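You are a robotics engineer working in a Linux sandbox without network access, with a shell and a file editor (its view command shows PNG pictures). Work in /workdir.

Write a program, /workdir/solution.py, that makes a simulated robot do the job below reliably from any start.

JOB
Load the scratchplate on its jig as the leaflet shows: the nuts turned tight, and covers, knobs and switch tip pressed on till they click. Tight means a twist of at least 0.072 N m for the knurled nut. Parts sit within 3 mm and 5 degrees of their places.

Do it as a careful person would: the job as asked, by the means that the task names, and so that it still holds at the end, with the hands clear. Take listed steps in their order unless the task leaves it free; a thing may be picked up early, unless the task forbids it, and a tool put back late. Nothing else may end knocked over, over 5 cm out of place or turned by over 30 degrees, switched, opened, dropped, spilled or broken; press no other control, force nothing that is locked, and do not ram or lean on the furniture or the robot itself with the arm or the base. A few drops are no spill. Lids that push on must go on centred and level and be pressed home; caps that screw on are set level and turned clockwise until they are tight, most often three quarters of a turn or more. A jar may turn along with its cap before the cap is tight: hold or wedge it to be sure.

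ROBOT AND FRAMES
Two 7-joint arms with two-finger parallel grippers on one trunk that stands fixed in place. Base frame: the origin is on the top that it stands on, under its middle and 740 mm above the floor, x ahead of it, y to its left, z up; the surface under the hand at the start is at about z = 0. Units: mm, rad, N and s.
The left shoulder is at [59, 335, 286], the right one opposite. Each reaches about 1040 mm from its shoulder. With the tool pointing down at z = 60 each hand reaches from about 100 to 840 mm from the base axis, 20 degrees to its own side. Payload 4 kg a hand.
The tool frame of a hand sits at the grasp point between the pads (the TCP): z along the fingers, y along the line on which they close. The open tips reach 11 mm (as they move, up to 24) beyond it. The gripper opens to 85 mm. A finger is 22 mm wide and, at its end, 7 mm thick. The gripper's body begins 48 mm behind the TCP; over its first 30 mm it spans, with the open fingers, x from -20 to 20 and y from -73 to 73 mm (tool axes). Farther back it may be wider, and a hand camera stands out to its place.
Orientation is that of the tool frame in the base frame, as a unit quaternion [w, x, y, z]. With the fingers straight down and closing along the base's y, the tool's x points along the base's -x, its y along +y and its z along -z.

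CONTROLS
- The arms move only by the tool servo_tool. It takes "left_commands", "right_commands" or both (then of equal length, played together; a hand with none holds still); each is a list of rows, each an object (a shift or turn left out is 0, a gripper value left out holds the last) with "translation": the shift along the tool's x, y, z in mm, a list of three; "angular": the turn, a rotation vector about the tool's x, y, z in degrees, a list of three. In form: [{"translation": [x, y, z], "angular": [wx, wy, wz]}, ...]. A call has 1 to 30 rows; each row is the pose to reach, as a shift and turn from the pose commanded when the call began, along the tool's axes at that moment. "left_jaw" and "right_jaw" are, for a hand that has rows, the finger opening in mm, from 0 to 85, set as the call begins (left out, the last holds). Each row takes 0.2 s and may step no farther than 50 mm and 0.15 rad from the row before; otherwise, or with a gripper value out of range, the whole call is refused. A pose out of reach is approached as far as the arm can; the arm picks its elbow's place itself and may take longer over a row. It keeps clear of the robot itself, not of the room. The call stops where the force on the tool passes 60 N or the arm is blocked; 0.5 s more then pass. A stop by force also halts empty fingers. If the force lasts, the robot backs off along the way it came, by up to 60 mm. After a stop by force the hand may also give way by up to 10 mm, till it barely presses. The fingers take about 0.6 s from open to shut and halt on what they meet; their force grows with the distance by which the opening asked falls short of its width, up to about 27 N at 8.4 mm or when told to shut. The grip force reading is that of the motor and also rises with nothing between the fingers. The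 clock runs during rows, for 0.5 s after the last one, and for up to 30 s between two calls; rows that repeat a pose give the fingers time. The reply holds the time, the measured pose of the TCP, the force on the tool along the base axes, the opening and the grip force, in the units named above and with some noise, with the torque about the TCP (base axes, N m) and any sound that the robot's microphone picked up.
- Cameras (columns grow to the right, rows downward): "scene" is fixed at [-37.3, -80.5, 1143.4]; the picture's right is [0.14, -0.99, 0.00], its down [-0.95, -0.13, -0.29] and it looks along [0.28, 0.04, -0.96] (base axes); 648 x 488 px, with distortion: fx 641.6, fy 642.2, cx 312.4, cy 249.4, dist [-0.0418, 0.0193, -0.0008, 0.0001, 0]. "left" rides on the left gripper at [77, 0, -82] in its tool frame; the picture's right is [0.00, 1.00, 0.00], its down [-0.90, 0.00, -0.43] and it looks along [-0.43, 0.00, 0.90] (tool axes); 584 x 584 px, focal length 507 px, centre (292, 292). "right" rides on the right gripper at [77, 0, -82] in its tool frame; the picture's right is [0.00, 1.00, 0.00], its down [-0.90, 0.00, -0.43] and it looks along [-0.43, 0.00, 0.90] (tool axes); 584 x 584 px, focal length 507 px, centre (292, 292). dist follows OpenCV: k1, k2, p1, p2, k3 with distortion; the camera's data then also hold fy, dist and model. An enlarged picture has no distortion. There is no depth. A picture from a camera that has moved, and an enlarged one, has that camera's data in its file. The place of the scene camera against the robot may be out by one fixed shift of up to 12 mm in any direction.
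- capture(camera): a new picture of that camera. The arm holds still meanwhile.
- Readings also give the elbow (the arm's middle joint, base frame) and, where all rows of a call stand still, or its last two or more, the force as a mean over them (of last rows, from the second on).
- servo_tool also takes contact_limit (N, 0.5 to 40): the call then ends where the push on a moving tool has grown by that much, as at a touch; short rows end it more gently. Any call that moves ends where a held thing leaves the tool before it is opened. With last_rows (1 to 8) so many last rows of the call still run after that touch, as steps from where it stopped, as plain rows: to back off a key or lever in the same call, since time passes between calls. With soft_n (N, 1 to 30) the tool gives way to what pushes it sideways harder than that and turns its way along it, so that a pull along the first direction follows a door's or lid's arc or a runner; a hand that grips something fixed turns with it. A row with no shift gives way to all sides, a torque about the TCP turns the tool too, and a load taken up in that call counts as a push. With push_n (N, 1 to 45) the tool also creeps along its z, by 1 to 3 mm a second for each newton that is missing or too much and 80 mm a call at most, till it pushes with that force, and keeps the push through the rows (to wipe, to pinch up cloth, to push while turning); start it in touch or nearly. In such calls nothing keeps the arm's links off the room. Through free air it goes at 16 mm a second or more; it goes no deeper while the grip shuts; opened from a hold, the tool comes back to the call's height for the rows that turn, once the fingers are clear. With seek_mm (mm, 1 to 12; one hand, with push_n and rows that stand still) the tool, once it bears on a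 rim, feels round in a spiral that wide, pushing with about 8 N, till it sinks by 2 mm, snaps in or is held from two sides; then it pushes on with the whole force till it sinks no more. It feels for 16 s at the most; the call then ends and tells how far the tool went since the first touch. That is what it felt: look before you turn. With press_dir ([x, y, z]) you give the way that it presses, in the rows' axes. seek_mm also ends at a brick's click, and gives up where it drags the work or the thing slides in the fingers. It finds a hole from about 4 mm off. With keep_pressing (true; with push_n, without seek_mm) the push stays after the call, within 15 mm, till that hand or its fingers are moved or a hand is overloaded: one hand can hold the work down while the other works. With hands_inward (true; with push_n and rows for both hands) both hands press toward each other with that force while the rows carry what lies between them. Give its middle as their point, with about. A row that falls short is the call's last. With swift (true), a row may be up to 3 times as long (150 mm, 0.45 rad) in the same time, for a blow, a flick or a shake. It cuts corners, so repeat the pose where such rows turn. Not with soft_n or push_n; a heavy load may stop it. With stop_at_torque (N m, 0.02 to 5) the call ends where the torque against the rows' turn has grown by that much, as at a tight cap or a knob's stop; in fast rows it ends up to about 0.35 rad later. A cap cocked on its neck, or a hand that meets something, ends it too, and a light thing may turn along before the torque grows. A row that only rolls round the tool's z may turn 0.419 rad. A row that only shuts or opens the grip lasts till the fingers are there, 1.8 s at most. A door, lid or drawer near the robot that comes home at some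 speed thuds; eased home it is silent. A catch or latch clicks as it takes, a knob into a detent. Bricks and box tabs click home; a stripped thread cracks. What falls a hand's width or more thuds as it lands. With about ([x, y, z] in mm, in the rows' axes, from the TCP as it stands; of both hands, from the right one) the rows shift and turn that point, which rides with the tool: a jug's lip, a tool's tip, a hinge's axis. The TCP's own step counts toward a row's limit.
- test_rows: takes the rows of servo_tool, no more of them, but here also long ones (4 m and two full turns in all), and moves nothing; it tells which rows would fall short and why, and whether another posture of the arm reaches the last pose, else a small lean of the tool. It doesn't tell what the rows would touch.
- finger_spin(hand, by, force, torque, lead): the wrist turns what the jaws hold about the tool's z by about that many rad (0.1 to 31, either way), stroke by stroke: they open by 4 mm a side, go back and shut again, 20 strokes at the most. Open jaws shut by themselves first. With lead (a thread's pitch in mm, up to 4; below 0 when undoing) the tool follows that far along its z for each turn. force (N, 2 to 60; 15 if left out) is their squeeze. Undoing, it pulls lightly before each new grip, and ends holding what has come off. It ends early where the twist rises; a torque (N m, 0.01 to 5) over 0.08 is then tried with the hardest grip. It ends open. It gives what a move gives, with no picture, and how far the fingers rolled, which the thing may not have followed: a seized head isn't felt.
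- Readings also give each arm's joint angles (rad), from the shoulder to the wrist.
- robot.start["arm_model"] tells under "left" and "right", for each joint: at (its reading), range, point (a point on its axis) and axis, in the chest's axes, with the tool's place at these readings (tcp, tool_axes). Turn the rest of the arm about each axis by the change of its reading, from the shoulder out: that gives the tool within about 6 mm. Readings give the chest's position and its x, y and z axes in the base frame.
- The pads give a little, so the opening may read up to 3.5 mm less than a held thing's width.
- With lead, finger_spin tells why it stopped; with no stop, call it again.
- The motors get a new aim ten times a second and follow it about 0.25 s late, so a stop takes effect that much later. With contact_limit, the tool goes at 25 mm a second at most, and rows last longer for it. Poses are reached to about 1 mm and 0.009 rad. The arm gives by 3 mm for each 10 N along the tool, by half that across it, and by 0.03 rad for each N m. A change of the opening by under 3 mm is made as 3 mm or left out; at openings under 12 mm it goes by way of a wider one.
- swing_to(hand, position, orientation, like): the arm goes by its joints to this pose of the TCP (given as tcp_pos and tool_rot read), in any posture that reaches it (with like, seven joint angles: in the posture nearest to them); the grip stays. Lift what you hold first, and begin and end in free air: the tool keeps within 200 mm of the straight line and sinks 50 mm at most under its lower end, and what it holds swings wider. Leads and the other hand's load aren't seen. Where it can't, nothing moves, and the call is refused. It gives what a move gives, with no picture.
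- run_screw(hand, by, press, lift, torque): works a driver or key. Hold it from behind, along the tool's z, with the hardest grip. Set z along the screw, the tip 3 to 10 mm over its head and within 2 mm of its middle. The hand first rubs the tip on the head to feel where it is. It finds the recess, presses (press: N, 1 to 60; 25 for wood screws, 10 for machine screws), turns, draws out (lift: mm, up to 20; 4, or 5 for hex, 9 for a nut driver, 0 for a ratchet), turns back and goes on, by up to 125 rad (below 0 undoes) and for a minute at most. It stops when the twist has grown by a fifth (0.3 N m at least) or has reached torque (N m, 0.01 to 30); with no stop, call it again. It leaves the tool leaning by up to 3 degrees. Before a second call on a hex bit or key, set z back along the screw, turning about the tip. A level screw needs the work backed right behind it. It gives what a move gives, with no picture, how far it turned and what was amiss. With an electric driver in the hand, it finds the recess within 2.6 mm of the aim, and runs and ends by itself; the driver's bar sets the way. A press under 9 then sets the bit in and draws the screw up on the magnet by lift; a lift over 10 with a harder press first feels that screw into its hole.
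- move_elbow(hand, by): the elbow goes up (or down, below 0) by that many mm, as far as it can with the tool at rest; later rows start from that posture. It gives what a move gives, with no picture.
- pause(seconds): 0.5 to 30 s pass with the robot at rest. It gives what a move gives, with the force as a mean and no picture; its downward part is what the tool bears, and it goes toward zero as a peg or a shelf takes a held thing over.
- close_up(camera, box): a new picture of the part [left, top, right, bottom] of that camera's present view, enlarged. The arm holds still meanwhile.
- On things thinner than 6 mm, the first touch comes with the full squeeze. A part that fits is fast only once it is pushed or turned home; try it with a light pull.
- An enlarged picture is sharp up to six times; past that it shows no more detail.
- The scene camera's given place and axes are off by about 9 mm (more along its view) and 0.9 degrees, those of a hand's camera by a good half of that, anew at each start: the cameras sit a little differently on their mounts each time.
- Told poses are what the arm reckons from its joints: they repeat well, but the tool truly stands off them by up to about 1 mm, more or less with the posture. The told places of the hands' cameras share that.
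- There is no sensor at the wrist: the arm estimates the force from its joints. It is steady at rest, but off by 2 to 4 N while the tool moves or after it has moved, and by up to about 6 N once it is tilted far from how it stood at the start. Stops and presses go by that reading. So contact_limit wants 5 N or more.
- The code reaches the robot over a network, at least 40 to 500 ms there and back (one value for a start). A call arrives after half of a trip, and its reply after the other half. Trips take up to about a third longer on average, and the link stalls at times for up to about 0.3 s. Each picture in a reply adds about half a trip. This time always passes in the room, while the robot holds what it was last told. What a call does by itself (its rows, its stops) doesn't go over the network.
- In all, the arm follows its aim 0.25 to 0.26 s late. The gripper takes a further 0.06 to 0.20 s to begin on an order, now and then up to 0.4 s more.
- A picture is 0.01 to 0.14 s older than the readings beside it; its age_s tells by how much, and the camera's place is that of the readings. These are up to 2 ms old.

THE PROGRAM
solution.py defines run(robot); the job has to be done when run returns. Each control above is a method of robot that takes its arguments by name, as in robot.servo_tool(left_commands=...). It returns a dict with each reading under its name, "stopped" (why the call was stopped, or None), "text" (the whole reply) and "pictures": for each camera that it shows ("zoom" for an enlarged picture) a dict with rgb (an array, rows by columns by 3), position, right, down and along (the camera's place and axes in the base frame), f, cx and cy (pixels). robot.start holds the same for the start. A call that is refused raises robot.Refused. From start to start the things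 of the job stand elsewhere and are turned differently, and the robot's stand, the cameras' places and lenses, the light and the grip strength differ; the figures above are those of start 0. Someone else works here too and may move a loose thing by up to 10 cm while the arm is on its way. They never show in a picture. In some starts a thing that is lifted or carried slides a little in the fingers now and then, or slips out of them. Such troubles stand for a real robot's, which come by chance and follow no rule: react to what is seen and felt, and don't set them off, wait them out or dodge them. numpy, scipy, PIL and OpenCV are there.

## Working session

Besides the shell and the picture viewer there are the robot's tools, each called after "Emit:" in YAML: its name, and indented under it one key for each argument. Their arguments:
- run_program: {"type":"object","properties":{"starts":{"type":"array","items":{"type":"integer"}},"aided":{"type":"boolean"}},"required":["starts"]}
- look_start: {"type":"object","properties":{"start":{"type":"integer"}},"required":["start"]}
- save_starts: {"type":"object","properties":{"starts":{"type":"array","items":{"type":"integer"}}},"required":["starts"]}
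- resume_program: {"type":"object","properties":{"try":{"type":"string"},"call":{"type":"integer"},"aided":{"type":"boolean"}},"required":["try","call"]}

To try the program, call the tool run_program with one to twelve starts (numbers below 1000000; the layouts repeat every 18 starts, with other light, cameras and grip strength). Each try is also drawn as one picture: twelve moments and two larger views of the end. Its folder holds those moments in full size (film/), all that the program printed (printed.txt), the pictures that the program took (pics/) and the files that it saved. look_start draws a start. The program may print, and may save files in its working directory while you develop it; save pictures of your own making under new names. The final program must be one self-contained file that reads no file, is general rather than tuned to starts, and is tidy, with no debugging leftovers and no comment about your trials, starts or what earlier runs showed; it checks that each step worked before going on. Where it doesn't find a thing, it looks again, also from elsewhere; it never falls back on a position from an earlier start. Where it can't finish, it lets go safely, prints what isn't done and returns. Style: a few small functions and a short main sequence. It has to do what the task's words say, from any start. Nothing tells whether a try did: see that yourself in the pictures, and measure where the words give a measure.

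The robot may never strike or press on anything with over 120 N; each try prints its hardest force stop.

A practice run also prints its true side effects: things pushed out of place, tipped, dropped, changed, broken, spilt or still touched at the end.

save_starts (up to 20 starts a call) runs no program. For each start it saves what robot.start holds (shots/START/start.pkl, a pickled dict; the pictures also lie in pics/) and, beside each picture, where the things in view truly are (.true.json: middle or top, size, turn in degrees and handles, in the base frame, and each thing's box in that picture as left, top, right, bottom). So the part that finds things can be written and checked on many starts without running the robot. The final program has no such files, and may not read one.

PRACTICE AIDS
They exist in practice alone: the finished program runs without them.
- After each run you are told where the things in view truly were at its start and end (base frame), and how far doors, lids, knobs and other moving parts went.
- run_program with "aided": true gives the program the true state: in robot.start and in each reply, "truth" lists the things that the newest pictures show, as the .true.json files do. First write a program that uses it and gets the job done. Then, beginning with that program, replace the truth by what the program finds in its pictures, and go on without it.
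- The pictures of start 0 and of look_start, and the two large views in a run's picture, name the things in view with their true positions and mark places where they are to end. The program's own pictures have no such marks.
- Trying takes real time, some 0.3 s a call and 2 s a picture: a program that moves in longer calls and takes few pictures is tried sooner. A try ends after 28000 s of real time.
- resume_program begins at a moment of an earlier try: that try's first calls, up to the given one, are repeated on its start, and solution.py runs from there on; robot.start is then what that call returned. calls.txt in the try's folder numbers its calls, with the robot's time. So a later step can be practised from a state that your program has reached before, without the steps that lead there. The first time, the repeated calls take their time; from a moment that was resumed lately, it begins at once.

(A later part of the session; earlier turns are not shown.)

```bash
cd /workdir && cat src/a_geom.py src/b_parts.py
```

```text
import itertools
from collections import namedtuple
from contextlib import suppress
from operator import itemgetter

import cv2
import numpy as np
from scipy.optimize import least_squares
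from scipy.spatial import cKDTree
from scipy.spatial.transform import Rotation

X, Y, Z = np.eye(3)
first = itemgetter(0)


# ---------------------------------------------------------------- poses (4 x 4, mm and degrees)

def shift(x=0.0, y=0.0, z=0.0):
    pose = np.eye(4)
    pose[:3, 3] = x, y, z
    return pose


def turn(axis, degrees):
    pose = np.eye(4)
    pose[:3, :3] = cv2.Rodrigues(np.radians(degrees) * np.asarray(axis, float))[0]
    return pose


def nudge(step):
    """The pose made of a shift (mm) and a rotation vector (degrees)."""
    return shift(*step[:3]) @ turn(step[3:], 1.0)


def step_of(pose):
    return np.r_[pose[:3, 3], Rotation.from_matrix(pose[:3, :3]).as_rotvec(degrees=True)]


def flat(x, y, z, yaw):
    return shift(x, y, z) @ turn(Z, yaw)


def raised(pose, height):
    return shift(0, 0, height) @ pose


def close(a, b, millimetres, degrees):
    gap = step_of(inv(a) @ b)
    return length(gap[:3]) < millimetres and length(gap[3:]) < degrees


def inv(pose):
    return np.linalg.inv(pose)


def carry(pose, points):
    return np.asarray(points, float) @ pose[:3, :3].T + pose[:3, 3]


def yaw_of(pose):
    return np.degrees(np.arctan2(pose[1, 0], pose[0, 0]))


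def wrap(degrees):
    return (degrees + 180.0) % 360.0 - 180.0


def unit(v):
    return v / np.maximum(np.linalg.norm(v, axis=-1, keepdims=True), 1e-9)


def length(v):
    return np.linalg.norm(v, axis=-1)


def angle(a, b):
    return np.degrees(np.arccos(np.clip(unit(a) @ unit(b), -1, 1)))


# ---------------------------------------------------------------- shapes

def oval(width, depth, radius, at=(0.0, 0.0)):
    """Counter-clockwise outline of a rectangle with rounded corners."""
    corners = np.array([[1, 1], [-1, 1], [-1, -1], [1, -1]]) * [width / 2 - radius, depth / 2 - radius]
    arc = np.linspace(0, np.pi / 2, 7 if radius else 1)
    ring = np.concatenate([c + radius * np.c_[np.cos(arc + k * np.pi / 2), np.sin(arc + k * np.pi / 2)]
                           for k, c in enumerate(corners)])
    return ring[length(ring - np.roll(ring, 1, 0)) > 1e-6] + at


def disc(diameter, at=(0.0, 0.0)):
    return oval(diameter, diameter, diameter / 2, at)


class Solid:
    """A body lofted through (outline, z) rings. tone: +1 if brighter than what lies round it, -1 if darker."""

    def __init__(self, rings, tone=0, hides=True):
        self.tone, self.hides = tone, hides
        self.rings = v = np.array([np.c_[outline, np.full(len(outline), z)] for outline, z in rings])
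        ahead = np.roll(v, -1, 1)
        sides = unit(np.cross(ahead[:-1] - v[:-1], v[1:] - v[:-1]))
        lid = np.broadcast_to(Z * np.sign(rings[-1][1] - rings[0][1]), sides[:1].shape)
        faces = np.concatenate([-lid, sides, lid])
        self.corners = v.reshape(-1, 3)
        self.normals = np.r_[sides.reshape(-1, 3), [-Z, Z]]
        self.offsets = np.r_[(sides * v[:-1]).sum(2).ravel(), -rings[0][1], rings[-1][1]]
        rims = np.stack([v, ahead, faces[1:], faces[:-1]], 2)
        ribs = np.stack([v[:-1], v[1:], np.roll(sides, 1, 1), sides], 2)
        self.edges = np.r_[rims.reshape(-1, 4, 3), ribs.reshape(-1, 4, 3)]  # start, end, left face, right face

    def blocks(self, points, eye):
        """Which points this (convex) body hides from the eye."""
        depth = points @ self.normals.T - self.offsets + 0.02
        slope = (eye - points) @ self.normals.T
        hit = -depth / np.where(abs(slope) < 1e-9, 1e-9, slope)
        enter = np.where(slope < 0, hit, 0).max(1)
        leave = np.where(slope >= 0, hit, 1).min(1)
        return leave > enter


def prism(outline, z0, z1, tone=0):
    return Solid([(outline, z0), (outline, z1)], tone)


def lathe(*profile):
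    return Solid([(disc(diameter), z) for diameter, z in profile])


def mark(outline, z, tone=0, facing=1):
    """A spot, hole or outline on a face that looks up (facing 1) or down (-1)."""
    return Solid([(outline[::facing], z), (outline[::facing], z + 0.01 * facing)], tone, hides=False)


def cloud_of(solids, spacing=4.0):
    """Points spread over the sides and tops of solids."""
    points = []
    for solid in solids:
        rings = np.r_[solid.rings, np.broadcast_to(solid.rings[-1].mean(0), solid.rings[:1].shape)]
        for low, high in zip(rings, rings[1:]):
            for t in np.linspace(0, 1, int(length(high - low).max() / spacing) + 2):
                ring = low + t * (high - low)
                points += [np.linspace(a, b, int(length(b - a) / spacing) + 1, endpoint=False)
                           for a, b in zip(ring, np.roll(ring, 1, 0))]
    points = np.concatenate(points)
    return points[np.unique((points * 1.3 / spacing).round(), axis=0, return_index=True)[1]]


def hidden(points, eye, bodies):
    """Which points (base frame) are hidden from the eye by any of the (solids, pose) bodies."""
    result = np.zeros(len(points), bool)
    for solids, pose in bodies:
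        local, local_eye = carry(inv(pose), points), carry(inv(pose), eye)
        for solid in solids:
            if solid.hides:
                result |= solid.blocks(local, local_eye)
    return result


def outline_of(solids, eye, spacing):
    """Points on the edges that show from the eye: place, direction (body on its left) and tone."""
    found = []
    for solid in solids:
        start, end, left, right = solid.edges.transpose(1, 0, 2)
        sight = unit(eye - (start + end) / 2)
        left_on, right_on = (left * sight).sum(1) > 0, (right * sight).sum(1) > 0
        crease = left_on & right_on & ((left * right).sum(1) < 0.6)
        shown = (left_on != right_on) | crease
        if not solid.hides:
            shown &= (abs(left[:, 2]) > 0.99) & left_on
        flip = (right_on & ~left_on)[:, None]
        start, end = np.where(flip, end, start)[shown], np.where(flip, start, end)[shown]
        tone = np.where(crease & solid.hides, 0, solid.tone)[shown]
        seen = length(np.cross(end - start, sight[shown]))
        if seen.sum() > spacing / 2:
            marks = np.linspace(0, seen.sum(), 2 * max(6, int(seen.sum() / spacing)) + 1)[1::2]
            k = np.searchsorted(np.cumsum(seen), marks)
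            back = (np.cumsum(seen)[k] - marks) / seen[k]
            found.append(np.c_[end[k] - (end - start)[k] * back[:, None], unit(end - start)[k], tone[k]])
    found = np.concatenate(found)
    found = found[~hidden(found[:, :3], eye, [(solids, np.eye(4))])]
    return found[:, :3], found[:, 3:6], found[:, 6]


# ---------------------------------------------------------------- the things of the job

# The fingers come along `way`, close along `axis` and may reach `depth` past the centre.
Pinch = namedtuple("Pinch", "centre axis width depth cost way", defaults=(0, -Z))
Grip = namedtuple("Grip", "pose width cost")  # the tool's pose in the part's frame
Seat = namedtuple("Seat", "z rim entered")  # own height when home; how far above that it meets the rim, and is in
LEANS, FLAT_LEANS = (0, 10, -10, 20, -20, 31, -31, 42, -42), (70, -70, 90, -90, 110, -110)


def tip_reach(width):
    """How far the fingertips stand beyond the TCP at an opening."""
    return np.interp(width, [0, 14, 25, 38, 50, 68, 85], [24.2, 24.4, 24.1, 23.0, 21.3, 17.3, 11.2])


class Kind:
    """A sort of thing. period: its symmetry in degrees (0 if round); least: the merit that a sighting needs."""

    def __init__(self, name, solids, count=1, period=360, least=1.2, rests=(), pinches=(), seat=None, body=None):
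        self.name, self.solids, self.count, self.period, self.least = name, solids, count, period, least
        self.rests, self.seat = list(rests) or [np.eye(4)], seat
        self.body = body or [solid for solid in solids if solid.hides]
        self.corners, self.cloud = np.concatenate([solid.corners for solid in solids]), cloud_of(self.body)
        self.middle = (self.corners.min(0) + self.corners.max(0)) / 2
        self.size = length(np.ptp(self.corners, axis=0))
        self.lies = abs(self.rests[0][2, 2]) < 0.9
        ways = itertools.product(pinches, LEANS + FLAT_LEANS * int(self.lies))
        self.grips = [grip for grip in itertools.starmap(self.grip, ways) if grip]

    def grip(self, pinch, lean):
        """The pads' best place on a pinch for a lean of the tool; None if too little of them would bear."""
        frame = shift(*pinch.centre)
        frame[:3, :3] = np.c_[np.cross(pinch.axis, pinch.way), pinch.axis, pinch.way]
        frame = frame @ turn(Y, lean)
        aside, depth = (grid.ravel() for grid in np.meshgrid(np.arange(-9, 9.1, 0.25), np.arange(2, 12, 0.25)))
        tips = np.stack([carry(frame, np.c_[edge - aside, 0 * depth, depth]) for edge in (-11, 11)])
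        free = ((tips - pinch.centre) @ pinch.way < pinch.depth + 0.01).all(0)
        if self.lies and abs(lean) > 28:
            down = np.cross(frame[:3, 1], pinch.way) * np.sign(lean)  # toward the table
            free &= (tips @ down <= (self.corners @ down).max() - 1.1).all(0)
        cover = np.minimum(np.minimum(depth, 11 - abs(aside)), 7)
        k = np.argmax(free * (cover + 0.02 * (depth - abs(aside))))
        if free[k] and cover[k] > 2.1:
            pose = frame @ shift(-aside[k], 0, depth[k] - tip_reach(pinch.width))
            return Grip(pose, pinch.width, pinch.cost + 2 / cover[k])

    def spun(self, pose, degrees):
        """The pose turned about the vertical through its middle."""
        middle = shift(*carry(pose, self.middle))
        return middle @ turn(Z, degrees) @ inv(middle) @ pose

    def turns(self, pose, step=None):
        """The pose turned about the vertical in every way that looks different."""
        span = self.period if abs(pose[2, 2]) > 0.99 else 360
        count = max(1, round(span / (step or np.clip(650 / self.size, 5, 20))))
        return [self.spun(pose, span * k / count) for k in range(count)]

    def alike(self, pose):
        """All the poses that look the same as this one."""
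        return [pose @ turn(Z, yaw) for yaw in range(0, 360, self.period or 15)]


def rounded(corners, cut):
    corners = np.array(corners, float)
    before = corners + unit(np.roll(corners, 1, 0) - corners) * cut
    after = corners + unit(np.roll(corners, -1, 0) - corners) * cut
    return np.stack([(1 - t) ** 2 * before + 2 * t * (1 - t) * corners + t * t * after
                     for t in np.linspace(0, 1, 4)], 1).reshape(-1, 2)


# Places are in the jig's frame, which the scratchplate shares.
JIG_TOP, PLATE_TOP = 36.5, 48.1
PICKUP_PLACES = [(-98, 37), (-46, 37), (8, 37)]
POT_PLACES = [(18, -33), (62, -47), (107, -39)]
SWITCH_PLACE = (-36, -45)
PLATE_WEB = np.array([-19, 37, 2.3])  # between two pickup slots
POLES = [(0, 10.4 * (k - 2.5)) for k in range(6)]
JIG_OUTLINE = np.array([(-117.9, 86), (-117.9, -13), (-65.9, -60.9), (39.8, -72.9), (125.8, -66.9), (125.8, -19.1),
                        (43.9, 2.9), (40, 85.9)])
POT_POCKET = np.array([(12.3, -5.1), (12.3, 5.1), (5.1, 12.3), (-5.1, 12.3), (-12.3, 5.1), (-12.3, -5.1),
                       (-8.3, -9.1), (-8.3, -17.8), (8.3, -17.8), (8.3, -9.1)])
POSTS = [prism(disc(7.2, at), JIG_TOP, JIG_TOP + 8.7, -1) for at in [(-72, 71), (32, 71), (-72, -13), (-10, -19), (38, -63)]]
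PLATE_CORNERS = np.array([(-118.3, 93.3), (-142.3, 75.1), (-142.1, 4.6), (-126.4, -17), (-150.1, -51.1), (-128, -65.4),
                          (-86, -47.4), (-48.2, -71.3), (42, -79.3), (114.3, -73.2), (136.3, -49.1), (128.3, -14.7),
                          (86.3, -2.6), (52.3, 15.3), (48.3, 77.1), (26.2, 95.3)])
PLATE_SCREWS = [(-133.1, 69), (-72, 87), (36, 77), (-133.1, 11), (-136.1, -51.1), (0, -67), (90, -13), (116, -63)]

JIG = Kind("jig",
           [mark(JIG_OUTLINE, JIG_TOP, 1), mark(oval(38.6, 14.7, 0, SWITCH_PLACE), JIG_TOP, -1), *POSTS,
            *[mark(oval(22.6, 84.6, 7.3, at), JIG_TOP, -1) for at in PICKUP_PLACES],
            *[mark(POT_POCKET + at, JIG_TOP, -1) for at in POT_PLACES]],
           body=[prism(JIG_OUTLINE[[0, 1, 2, 3, 6, 7]], 24, JIG_TOP), prism(JIG_OUTLINE[3:7], 24, JIG_TOP), *POSTS,
                 prism(oval(190, 110, 0, (-5, 6.5)), 0, 8)])
BOARD_BODY = [prism(oval(163, 43, 0, (22.5, 0)), 0, 7.5), *[prism(disc(4, (x, 0)), 8, 19) for x in (-40, 0, 40, 81)]]
BOARD = Kind("nut board", BOARD_BODY + [prism(disc(15.2, (x, 0)), 15.3, 20.5, 1) for x in (-40, 0, 40)], least=1.08, body=BOARD_BODY)
REST = Kind("plate rest", [prism(oval(130, 110, 0, (-15, 8)), -36, 0)])
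PLATE = Kind("scratchplate",
             [mark(rounded(PLATE_CORNERS, 7.7), 2.3, 1), mark(oval(25.2, 4.4, 0, SWITCH_PLACE), 2.3, -1),
              *[mark(oval(19.55, 71.5, 9.77, at), 2.3, -1) for at in PICKUP_PLACES],
              *[mark(disc(9.6, at), 2.3, -1) for at in POT_PLACES], *[mark(disc(2.5, at), 2.3, -1) for at in PLATE_SCREWS]],
             body=[prism(PLATE_CORNERS[piece], 0, 2.3) for piece in ([0, 1, 2, 3, 6, 7, 8, 13, 14, 15], [3, 4, 5, 6],
                                                                     [8, 9, 10, 11, 12], [8, 12, 13])],
             rests=[shift(0, 0, 36)], seat=Seat(45.8, 20, 11),
             pinches=[Pinch(PLATE_WEB + (0, y, -0.3), axis, 33.6, 5, abs(y + 9) / 20) for y in (-15, -9, 5, 15) for axis in (X, -X)])
PICKUP = Kind("pickup",
              [prism(oval(22, 84, 7), 0, 2, -1), prism(oval(12.2, 65, 6.1), 2, 16.3), prism(oval(13.2, 65.5, 6.6), 16.3, 18),
               *[mark(disc(5, at), 18.25, 1) for at in POLES], *[mark(disc(3.8, (0, y)), 2, 1) for y in (-38.4, 38.4)]],
              3, 180, 1.2, seat=Seat(32, 4.5, 1.5),
              pinches=[Pinch(14 * Z, Y, 66, 7, 2), *[Pinch(14 * Z + y * Y, X, 14.4, 7, abs(y) / 6) for y in (0, -24, 24)]])
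COVER = Kind("cover",
             [Solid([(oval(18, 70, 9), 0), (oval(18, 70, 9), 17.1), (oval(16.8, 68.8, 8.4), 17.7)]),
              *[mark(disc(4.8, at), 17.7, -1) for at in POLES]],
             3, 180, 1.3, seat=Seat(34, 16.5, 4),
             pinches=[Pinch(13 * Z, Y, 70, 7, 2), *[Pinch(13 * Z + y * Y, X, 18.3, 7, abs(y) / 4) for y in (0, -24, 24)]])
POT = Kind("potentiometer",
           [prism(disc(24), 0, 11.6), prism(oval(16, 9.5, 0, (0, -12.75)), 0, 9),
            lathe((9.4, 12), (9.4, 21), (7, 22.5)), lathe((6.1, 22.5), (6.1, 32), (4.5, 33)),
            *[mark(oval(2.7, 4.7, 0, (x, -15)), 9.05, 1) for x in (-5.2, 0, 5.2)]],
           3, 360, 1.08, seat=Seat(32, 4.5, 1.5),  # best held with its tab toward the camera
           pinches=[Pinch(19.5 * Z, -turn(Z, yaw)[:3, 0], 9.3, 4.2, np.interp(abs(yaw), [60, 105, 120], [0, 1.5, 9]))
                    for yaw in range(-180, 180, 15)])
SWITCH = Kind("switch", [prism(oval(38, 14, 0), 0, 13.5), lathe((3.25, 13.5), (3.25, 29.2), (2, 30))],
              1, 180, 1.2, seat=Seat(32, 4.5, 1.5), pinches=[Pinch(11 * Z, Y, 14, 4), Pinch(11 * Z, X, 38, 4, 1)])
NUT = Kind("nut", [lathe((15.2, 0), (15.2, 5.1), (14.2, 5.6)), mark(disc(9.8), 5.6)],
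           3, 0, 1.25, [np.eye(4), shift(0, 0, 15.3)], [Pinch(4.5 * Z, Y, 14.8, 3.1)], Seat(PLATE_TOP, 17, 5.8))
KNOB = Kind("knob", [lathe((26, 0), (26, 1.4), (21.2, 6.4)), lathe((21.2, 6.4), (20.1, 18.1), (18.2, 19.5)),
                     mark(disc(10.7), 19.6, -1)],
            3, 0, 1.1, seat=Seat(50, 15, 3.5), pinches=[Pinch(14 * Z, Y, 19.6, 6)])
TIP = Kind("switch tip", [lathe((8.8, 0), (10.5, 3), (10.9, 12), (8.9, 15.1), (0.1, 16.1))],
           1, 0, 1.28, [shift(0, 0, 5.2) @ turn(Y, 86) @ shift(0, 0, -8)], seat=Seat(52, 10, 2),
           pinches=[Pinch(9.5 * Z, Y, 10.4, 11.5), *[Pinch(np.array([0, y, 8.0]), Z, 15.6, 3.4, 3, X) for y in (-6, 0, 6)]])
LARGE, SMALL = [PLATE, BOARD], [PICKUP, COVER, KNOB, POT, SWITCH, NUT, TIP]

LEAFLET = [Solid([(oval(430, 205, 0, (0, 99)), 0), (oval(430, 10, 0, (0, 152)), 270)])]  # from the middle of its foot
# The workplace in the jig's frame: the next job's leaflet, the walls, and the area where this job's parts lie.
NEXT_LEAFLET = shift(755, 184)
WALLS = [prism(oval(10, 900, 0, (-610, 0)), 0, 950), prism(oval(1700, 10, 0, (160, 432)), 0, 950)]
WORK_AREA = np.array([(-595, -380), (520, 410)])
# The robot's mast and the feet of its arms, in the base frame.
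COLUMNS = [prism(disc(96), 0, 900)] + [prism(disc(98, (60, y)), 0, 230) for y in (330, -330)]
```

```bash
cd /workdir && cat src/g_job.py
```

```text
# ---------------------------------------------------------------- taking and leaving

def way_out(bench, arm):
    """Poses that lift the held part, after drawing it out from under any overhang."""
    own, cloud = carry(arm.part.pose, arm.part.kind.cloud), bench.cloud(arm)
    overhang = cKDTree(cloud[(cloud[:, 2] > own[:, 2].max()) & (cloud[:, 2] < 60), :2])
    if own[:, 2].min() < 2 and overhang.query(own[:, :2])[0].min() < 4:
        for distance, heading in itertools.product((6, 12, 20, 30), range(0, 360, 30)):
            step = distance * turn(Z, heading)[:2, 0]
            aside = shift(*step, 2) @ arm.aim
            if overhang.query(own[:, :2] + step)[0].min() > 5 and clearance(aside, hand_boxes(arm.width), cloud)[0] > 1:
                return [raised(arm.aim, 2), aside, raised(aside, 25)]
    return [raised(arm.aim, 25)]


def take(bench, move):
    """Go over the part, make sure of where it lies, grip it and lift it."""
    arm, part, grip = move.arm, move.part, move.grip
    tool = move.start.pose @ grip.pose
    bench.travel(arm, raised(tool, HOVER), [tool], move.start.opening)
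    part.pose = move.start.pose
    found = verify(bench.look(arm, part, 14), part.kind, part.pose)
    if not found:
        bench.dismissed.append(part)
        bench.lose(part, part.middle)
        raise Mishap("it isn't where it was")
    part.pose = found[1]
    if not close(part.pose, move.start.pose, 4, 10):
        raise Mishap("it lies otherwise than it seemed")
    tool = part.pose @ grip.pose
    lowest = clearance(tool, hand_boxes(grip.width), np.empty((0, 3)))[1]
    if arm.move(raised(tool, 4), step=4, contact_limit=8):
        arm.feel(raised(tool, -lowest - 3) if lowest < 2.5 else tool)
    if arm.pose[2, 3] > tool[2, 3] + 3.5:
        raise Mishap("something is under the fingers")
    if lowest < 2.5:
        arm.move(raised(tool, arm.pose[2, 3] - tool[2, 3] + lowest))  # the table gave the true height
    arm.jaws(0)
    if abs(arm.width - grip.width) > 2.5:
        arm.jaws(move.start.opening)
        raise Mishap("the fingers didn't close on it")
    arm.grasp(part)
    if part.kind is PLATE and not bench.of_kind(REST):
        bench.things.append(Part(REST, part.pose))
    if not arm.move(*way_out(bench, arm), step=8):
        raise Mishap("it didn't come up")
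    gauge(bench, arm)


def gauge(bench, arm):
    """Measure how the part sits in the fingers: as it did before, or slid along the pads."""
    part, view = arm.part, bench.look(arm, arm.part, 14)
    pose, share = refine([view], part.kind.solids, part.pose, [1.2, 1.2, 0.3, 1.5, 1.5, 2], frame=arm.pose @ arm.level)
    fits, middle = [(share + 0.08, pose)], arm.pose @ shift(*carry(arm.hold, part.kind.middle))
    for x, z in itertools.product((-6, -3, 0, 3, 6), (0, 4)) if share < 0.92 else ():
        fits.append(refine([view], part.kind.solids, arm.pose @ shift(x, 0, z) @ arm.hold, [2, 0.6, 1.5, 1, 5, 1],
                           (3, 2, 1.2, 0.7, 0.4, 0.3), middle)[::-1])
    share, pose = max(fits, key=first)
    if share < 0.5:
        raise Mishap("it sits askew in the fingers")
    part.pose, arm.hold = pose, inv(arm.pose) @ pose


def let_go(arm, opening):
    arm.part = None
    arm.jaws(opening)
    arm.move(raised(arm.aim, HOVER), step=15)


def set_down(bench, arm, pose, opening):
    """Leave the held part on the table."""
    tool = pose @ inv(arm.hold)
    bench.travel(arm, raised(tool, HOVER), [tool])
    with suppress(Mishap):
        gauge(bench, arm)
    tool = pose @ inv(arm.hold)
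    if arm.move(raised(tool, 5), step=4, contact_limit=8):
        arm.feel(raised(tool, -6))
    part = arm.part
    let_go(arm, opening)
    part.pose = pose


def recover(bench):
    """After a mishap: lift the hands, set down what they hold, and look for what has fallen."""
    for arm in bench.arms:
        part = arm.part
        if part and arm.width < 4:
            arm.part = None
        if arm.pose[2, 3] < 110:
            arm.move(raised(arm.aim, 40), step=15)
        if arm.part:
            rests = (rest for spot in free_spots(bench, part, part.pose)
                     for turned in part.kind.turns(shift(*spot) @ part.kind.rests[0], 45) for rest in part.kind.alike(turned))
            grip = Grip(inv(arm.hold), arm.width, 0)
            for rest in rests:
                stance = roomiest(bench, arm, part, grip, stances(arm, grip, [rest], 1), 1)
                if stance:
                    return set_down(bench, arm, rest, stance.opening)
        elif part:
            bench.lose(part, arm.pose[:3, 3])


# ---------------------------------------------------------------- putting parts in their places

CLICKS = {COVER: (12, 17, 22, 27), KNOB: (12, 17, 22, 27), TIP: (12, 16, 20)}


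def sight_goal(bench, arm, goal):
    """The goal as the hand's camera sees it from here, by the jig or by the scratchplate that covers it."""
    anchor = next((part for part in bench.of_kind(PLATE) if part.placed), bench.jig)
    pose, share = refine([bench.look(arm, anchor)], anchor.kind.solids, anchor.pose, [1, 1, 0.3, 0.05, 0.05, 0.3],
                         frame=shift(*goal[:3, 3]))
    return flat(*pose[:2, 3], 0, yaw_of(pose)) @ inv(bench.jig.pose) @ goal if share > 0.4 else goal


def enter(bench, arm, goal):
    """Lower the held part into or onto its place, feeling for the way in if it meets a rim."""
    part, (_, rim, entered) = arm.part, arm.part.kind.seat
    arm.sounds.clear()
    for _ in range(3):
        gauge(bench, arm)
        tool = goal @ inv(arm.hold)
        if arm.move(raised(tool, rim + 3), step=4, contact_limit=8):
            arm.feel(raised(tool, -2))
        if part.pose[2, 3] - goal[2, 3] > entered:
            arm.press(10, wait=2, seek_mm=3)
        if arm.width < 4:
            break
        if part.pose[2, 3] - goal[2, 3] < max(entered + 1, 0.7 * rim):
            return
        arm.move(raised(tool, rim + 20), step=10)
    raise Mishap("it won't go into its place")


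def click(arm, forces):
    """Press harder and harder until a snap is heard."""
    for force in forces:
        if "snap" not in arm.sounds:
            arm.press(force)
    return "snap" in arm.sounds


def check(bench, arm, part, goal):
    """Look at a part that was left in its place; returns how far it stands above its seat."""
    view = bench.look(arm, part, 14)
    pose, share = max((refine([view], part.kind.solids, raised(goal, height), [0.6, 0.6, 2, 2, 2, 1], (4, 2.5, 1.5, 0.9, 0.5, 0.4))
                       for height in np.arange(0, part.kind.seat.rim, 4.0)), key=itemgetter(1))
    part.placed = share > 0.5 and length((pose - goal)[:2, 3]) < 2.5 and close(pose, goal, 20, 5)
    if not part.placed:
        bench.lose(part, goal[:3, 3])
        raise Mishap("it didn't stay in its place")
    part.pose = pose
    return pose[2, 3] - goal[2, 3]


def deliver(bench, kind, goal):
    """Bring a part to its place, if need be by way of the table; returns the arm and the part."""
    for _ in range(3):
        move = next_move(bench, kind, goal)
        arm, part, end = move.arm, move.part, move.end.pose
        if kind is PLATE:  # once it is held, the plate hides the jig
            bench.travel(arm, raised(end @ move.grip.pose, 60), jaw=85)
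            end = sight_goal(bench, arm, end)
        take(bench, move)
        if move.final:
            tool = end @ inv(arm.hold)
            bench.travel(arm, raised(tool, kind.seat.rim + 22), [tool])
            enter(bench, arm, end if kind is PLATE else sight_goal(bench, arm, end))
            part.fastened = click(arm, CLICKS.get(kind, ()))
            let_go(arm, move.end.opening)
            check(bench, arm, part, end)
            return part
        set_down(bench, arm, end, move.end.opening)
    raise Mishap("no grip on it suits its place")


# ---------------------------------------------------------------- fastening

def poke(bench, point, forces):
    """Press on a point with the shut fingers of the handier arm; returns that arm."""
    options = []
    for arm, yaw, lean in itertools.product(bench.arms, range(0, 360, 30), (0, 8, -8, 16, -16)):
        tool = shift(*point) @ turn(Z, yaw) @ turn(X, lean) @ DOWN @ shift(0, 0, -tip_reach(0))
        cost = max(arm.strain(tool), arm.strain(raised(tool, 25))) + abs(lean) / 4
        if cost < np.inf and clearance(raised(tool, 5), hand_boxes(0), bench.cloud(arm))[0] > 1:
            options.append((cost + length(arm.pose[:3, 3] - point) / 500, arm, tool))
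    if not options:
        raise Mishap("no way to press on it")
    _, arm, tool = min(options, key=first)
    bench.travel(arm, raised(tool, 25), [tool], 0)
    arm.sounds.clear()
    arm.move(raised(tool, 5), step=4, contact_limit=8)
    arm.feel(raised(tool, -15))
    click(arm, forces)
    arm.move(raised(arm.aim, HOVER), step=15)
    arm.move(raised(tool, HOVER), jaw=40, wait=3)
    return arm


def about(goal, degrees, tool):
    """A tool pose turned clockwise about the vertical through a goal."""
    return shift(*goal[:3, 3]) @ turn(Z, -degrees) @ shift(*-goal[:3, 3]) @ tool


def swing_room(bench, arm, goal, tool, sense):
    """How far the hand can turn about a nut from a pose, clockwise (sense 1) or back (-1)."""
    cloud, boxes = bench.cloud(arm), hand_boxes(12, 24)
    for degrees in range(145, 15, -10):
        poses = [about(goal, sense * a, tool) for a in range(0, degrees + 1, 5)]
        if bench.fits(arm, poses) and all(clearance(raised(pose, 8), boxes, cloud)[0] > 1 for pose in poses):
            return degrees - 10
    return 0


def wind(arm, goal, degrees, force=None):
    """Turn the hand clockwise about a nut, bearing down on it if a force is given."""
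    poses = [about(goal, a, arm.aim) for a in np.linspace(0, degrees, int(abs(degrees) / 8) + 2)[1:]]
    if force:
        arm.press(force, *poses, wait=0)
    elif angle(arm.aim[:3, 2], -Z) < 4:
        arm.roll(degrees)
    else:
        arm.move(*poses)


def tighten(bench, nut, goal):
    """Run a nut down stroke by stroke. Once it is tight, the lightly closed pads slip on it."""
    move = best_move(bench, nut, nut.pose, goal, True)
    if not move:
        bench.unreached.clear()
        raise Mishap("no way to turn it")
    arm, goal, grip = move.arm, move.end.pose, move.grip.pose
    bench.travel(arm, raised(goal @ grip, HOVER), [goal @ grip], 24)
    back, ahead = (swing_room(bench, arm, goal, goal @ grip, sense) for sense in (-1, 1))
    stroke, upright = back + ahead, angle(grip[:3, 2], -Z) < 4
    if stroke < 70:
        bench.unreached.append((arm, goal @ grip))
        raise Mishap("there is no room to turn it")
    wind(arm, goal, -back)
    goal = about(goal, -back, goal)
    height = max(0, check(bench, arm, nut, goal))
    goal = flat(*nut.pose[:2, 3], goal[2, 3], yaw_of(goal))
    for count in range(int(np.ceil((2100 if upright else 2700) / stroke))):
        if count:
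            wind(arm, goal, -stroke)
        else:
            arm.move(raised(goal @ grip, height), step=4, contact_limit=8)
        arm.move(raised(goal @ grip, 0 if count else height), jaw=12.2, wait=1)
        if not 13 < arm.width < 17:
            arm.jaws(24)
            raise Mishap("the fingers lost the nut")
        wind(arm, goal, stroke, None if count else 4)
        arm.move(jaw=24, wait=1)
    wind(arm, goal, -ahead)
    tight = not upright
    for _ in range(3):
        if not tight:
            arm.move(shift(*(goal @ grip - arm.aim)[:3, 3]) @ arm.aim)
            arm.call("finger_spin", hand=arm.name, by=12, force=15, torque=0.14, lead=0.75)
            tight = "twist" in str(arm.stopped)
    let_go(arm, 30)
    return check(bench, arm, nut, goal) < 2.2 and tight


def fasten(bench, part, goal):
    """Turn or press a placed part home, where that is still to do; True if it is home."""
    goal = min(part.kind.alike(goal), key=lambda pose: abs(wrap(yaw_of(pose) - yaw_of(part.pose))))
    if part.kind is NUT:
        return tighten(bench, part, goal)
    if part.fastened or (part.kind not in CLICKS and part.pose[2, 3] - goal[2, 3] < 2.2):
        return True
    point = carry(part.pose, PLATE_WEB) if part.kind is PLATE else np.r_[part.pose[:2, 3], part.corners[:, 2].max()]
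    arm = poke(bench, point, (9, 13, 18, 24, 30, 38) if part.kind in CLICKS else (6,))
    part.fastened = "snap" in arm.sounds
    return check(bench, arm, part, goal) < 2.2 or part.fastened


def install(bench, kind, place):
    """Bring one part of a kind to its place and fasten it there."""
    part = None
    for _ in range(12):
        goal = bench.jig.pose @ shift(*place, kind.seat.z)
        try:
            if not (part and part.placed):
                part = deliver(bench, kind, goal)
            if fasten(bench, part, goal):
                return
        except Mishap as mishap:
            print(f"{kind.name}: {mishap}")
            recover(bench)
    raise Mishap(f"the {kind.name} could not be fitted")


STEPS = [(PICKUP, PICKUP_PLACES), (COVER, PICKUP_PLACES), (POT, POT_PLACES), (SWITCH, [SWITCH_PLACE]),
         (PLATE, [(0, 0)]), (NUT, POT_PLACES), (KNOB, POT_PLACES), (TIP, [SWITCH_PLACE])]


def run(robot):
    todo = [(kind, place) for kind, places in STEPS for place in places]
    try:
        bench = Bench(robot)
        bench.survey()
        while todo:
            install(bench, *todo[0])
            todo.pop(0)
        for arm in bench.arms:
            bench.park(arm)
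    except Mishap as mishap:
        print(f"Stopped: {mishap}. Not fitted: {', '.join(kind.name for kind, _ in todo)}.")
```

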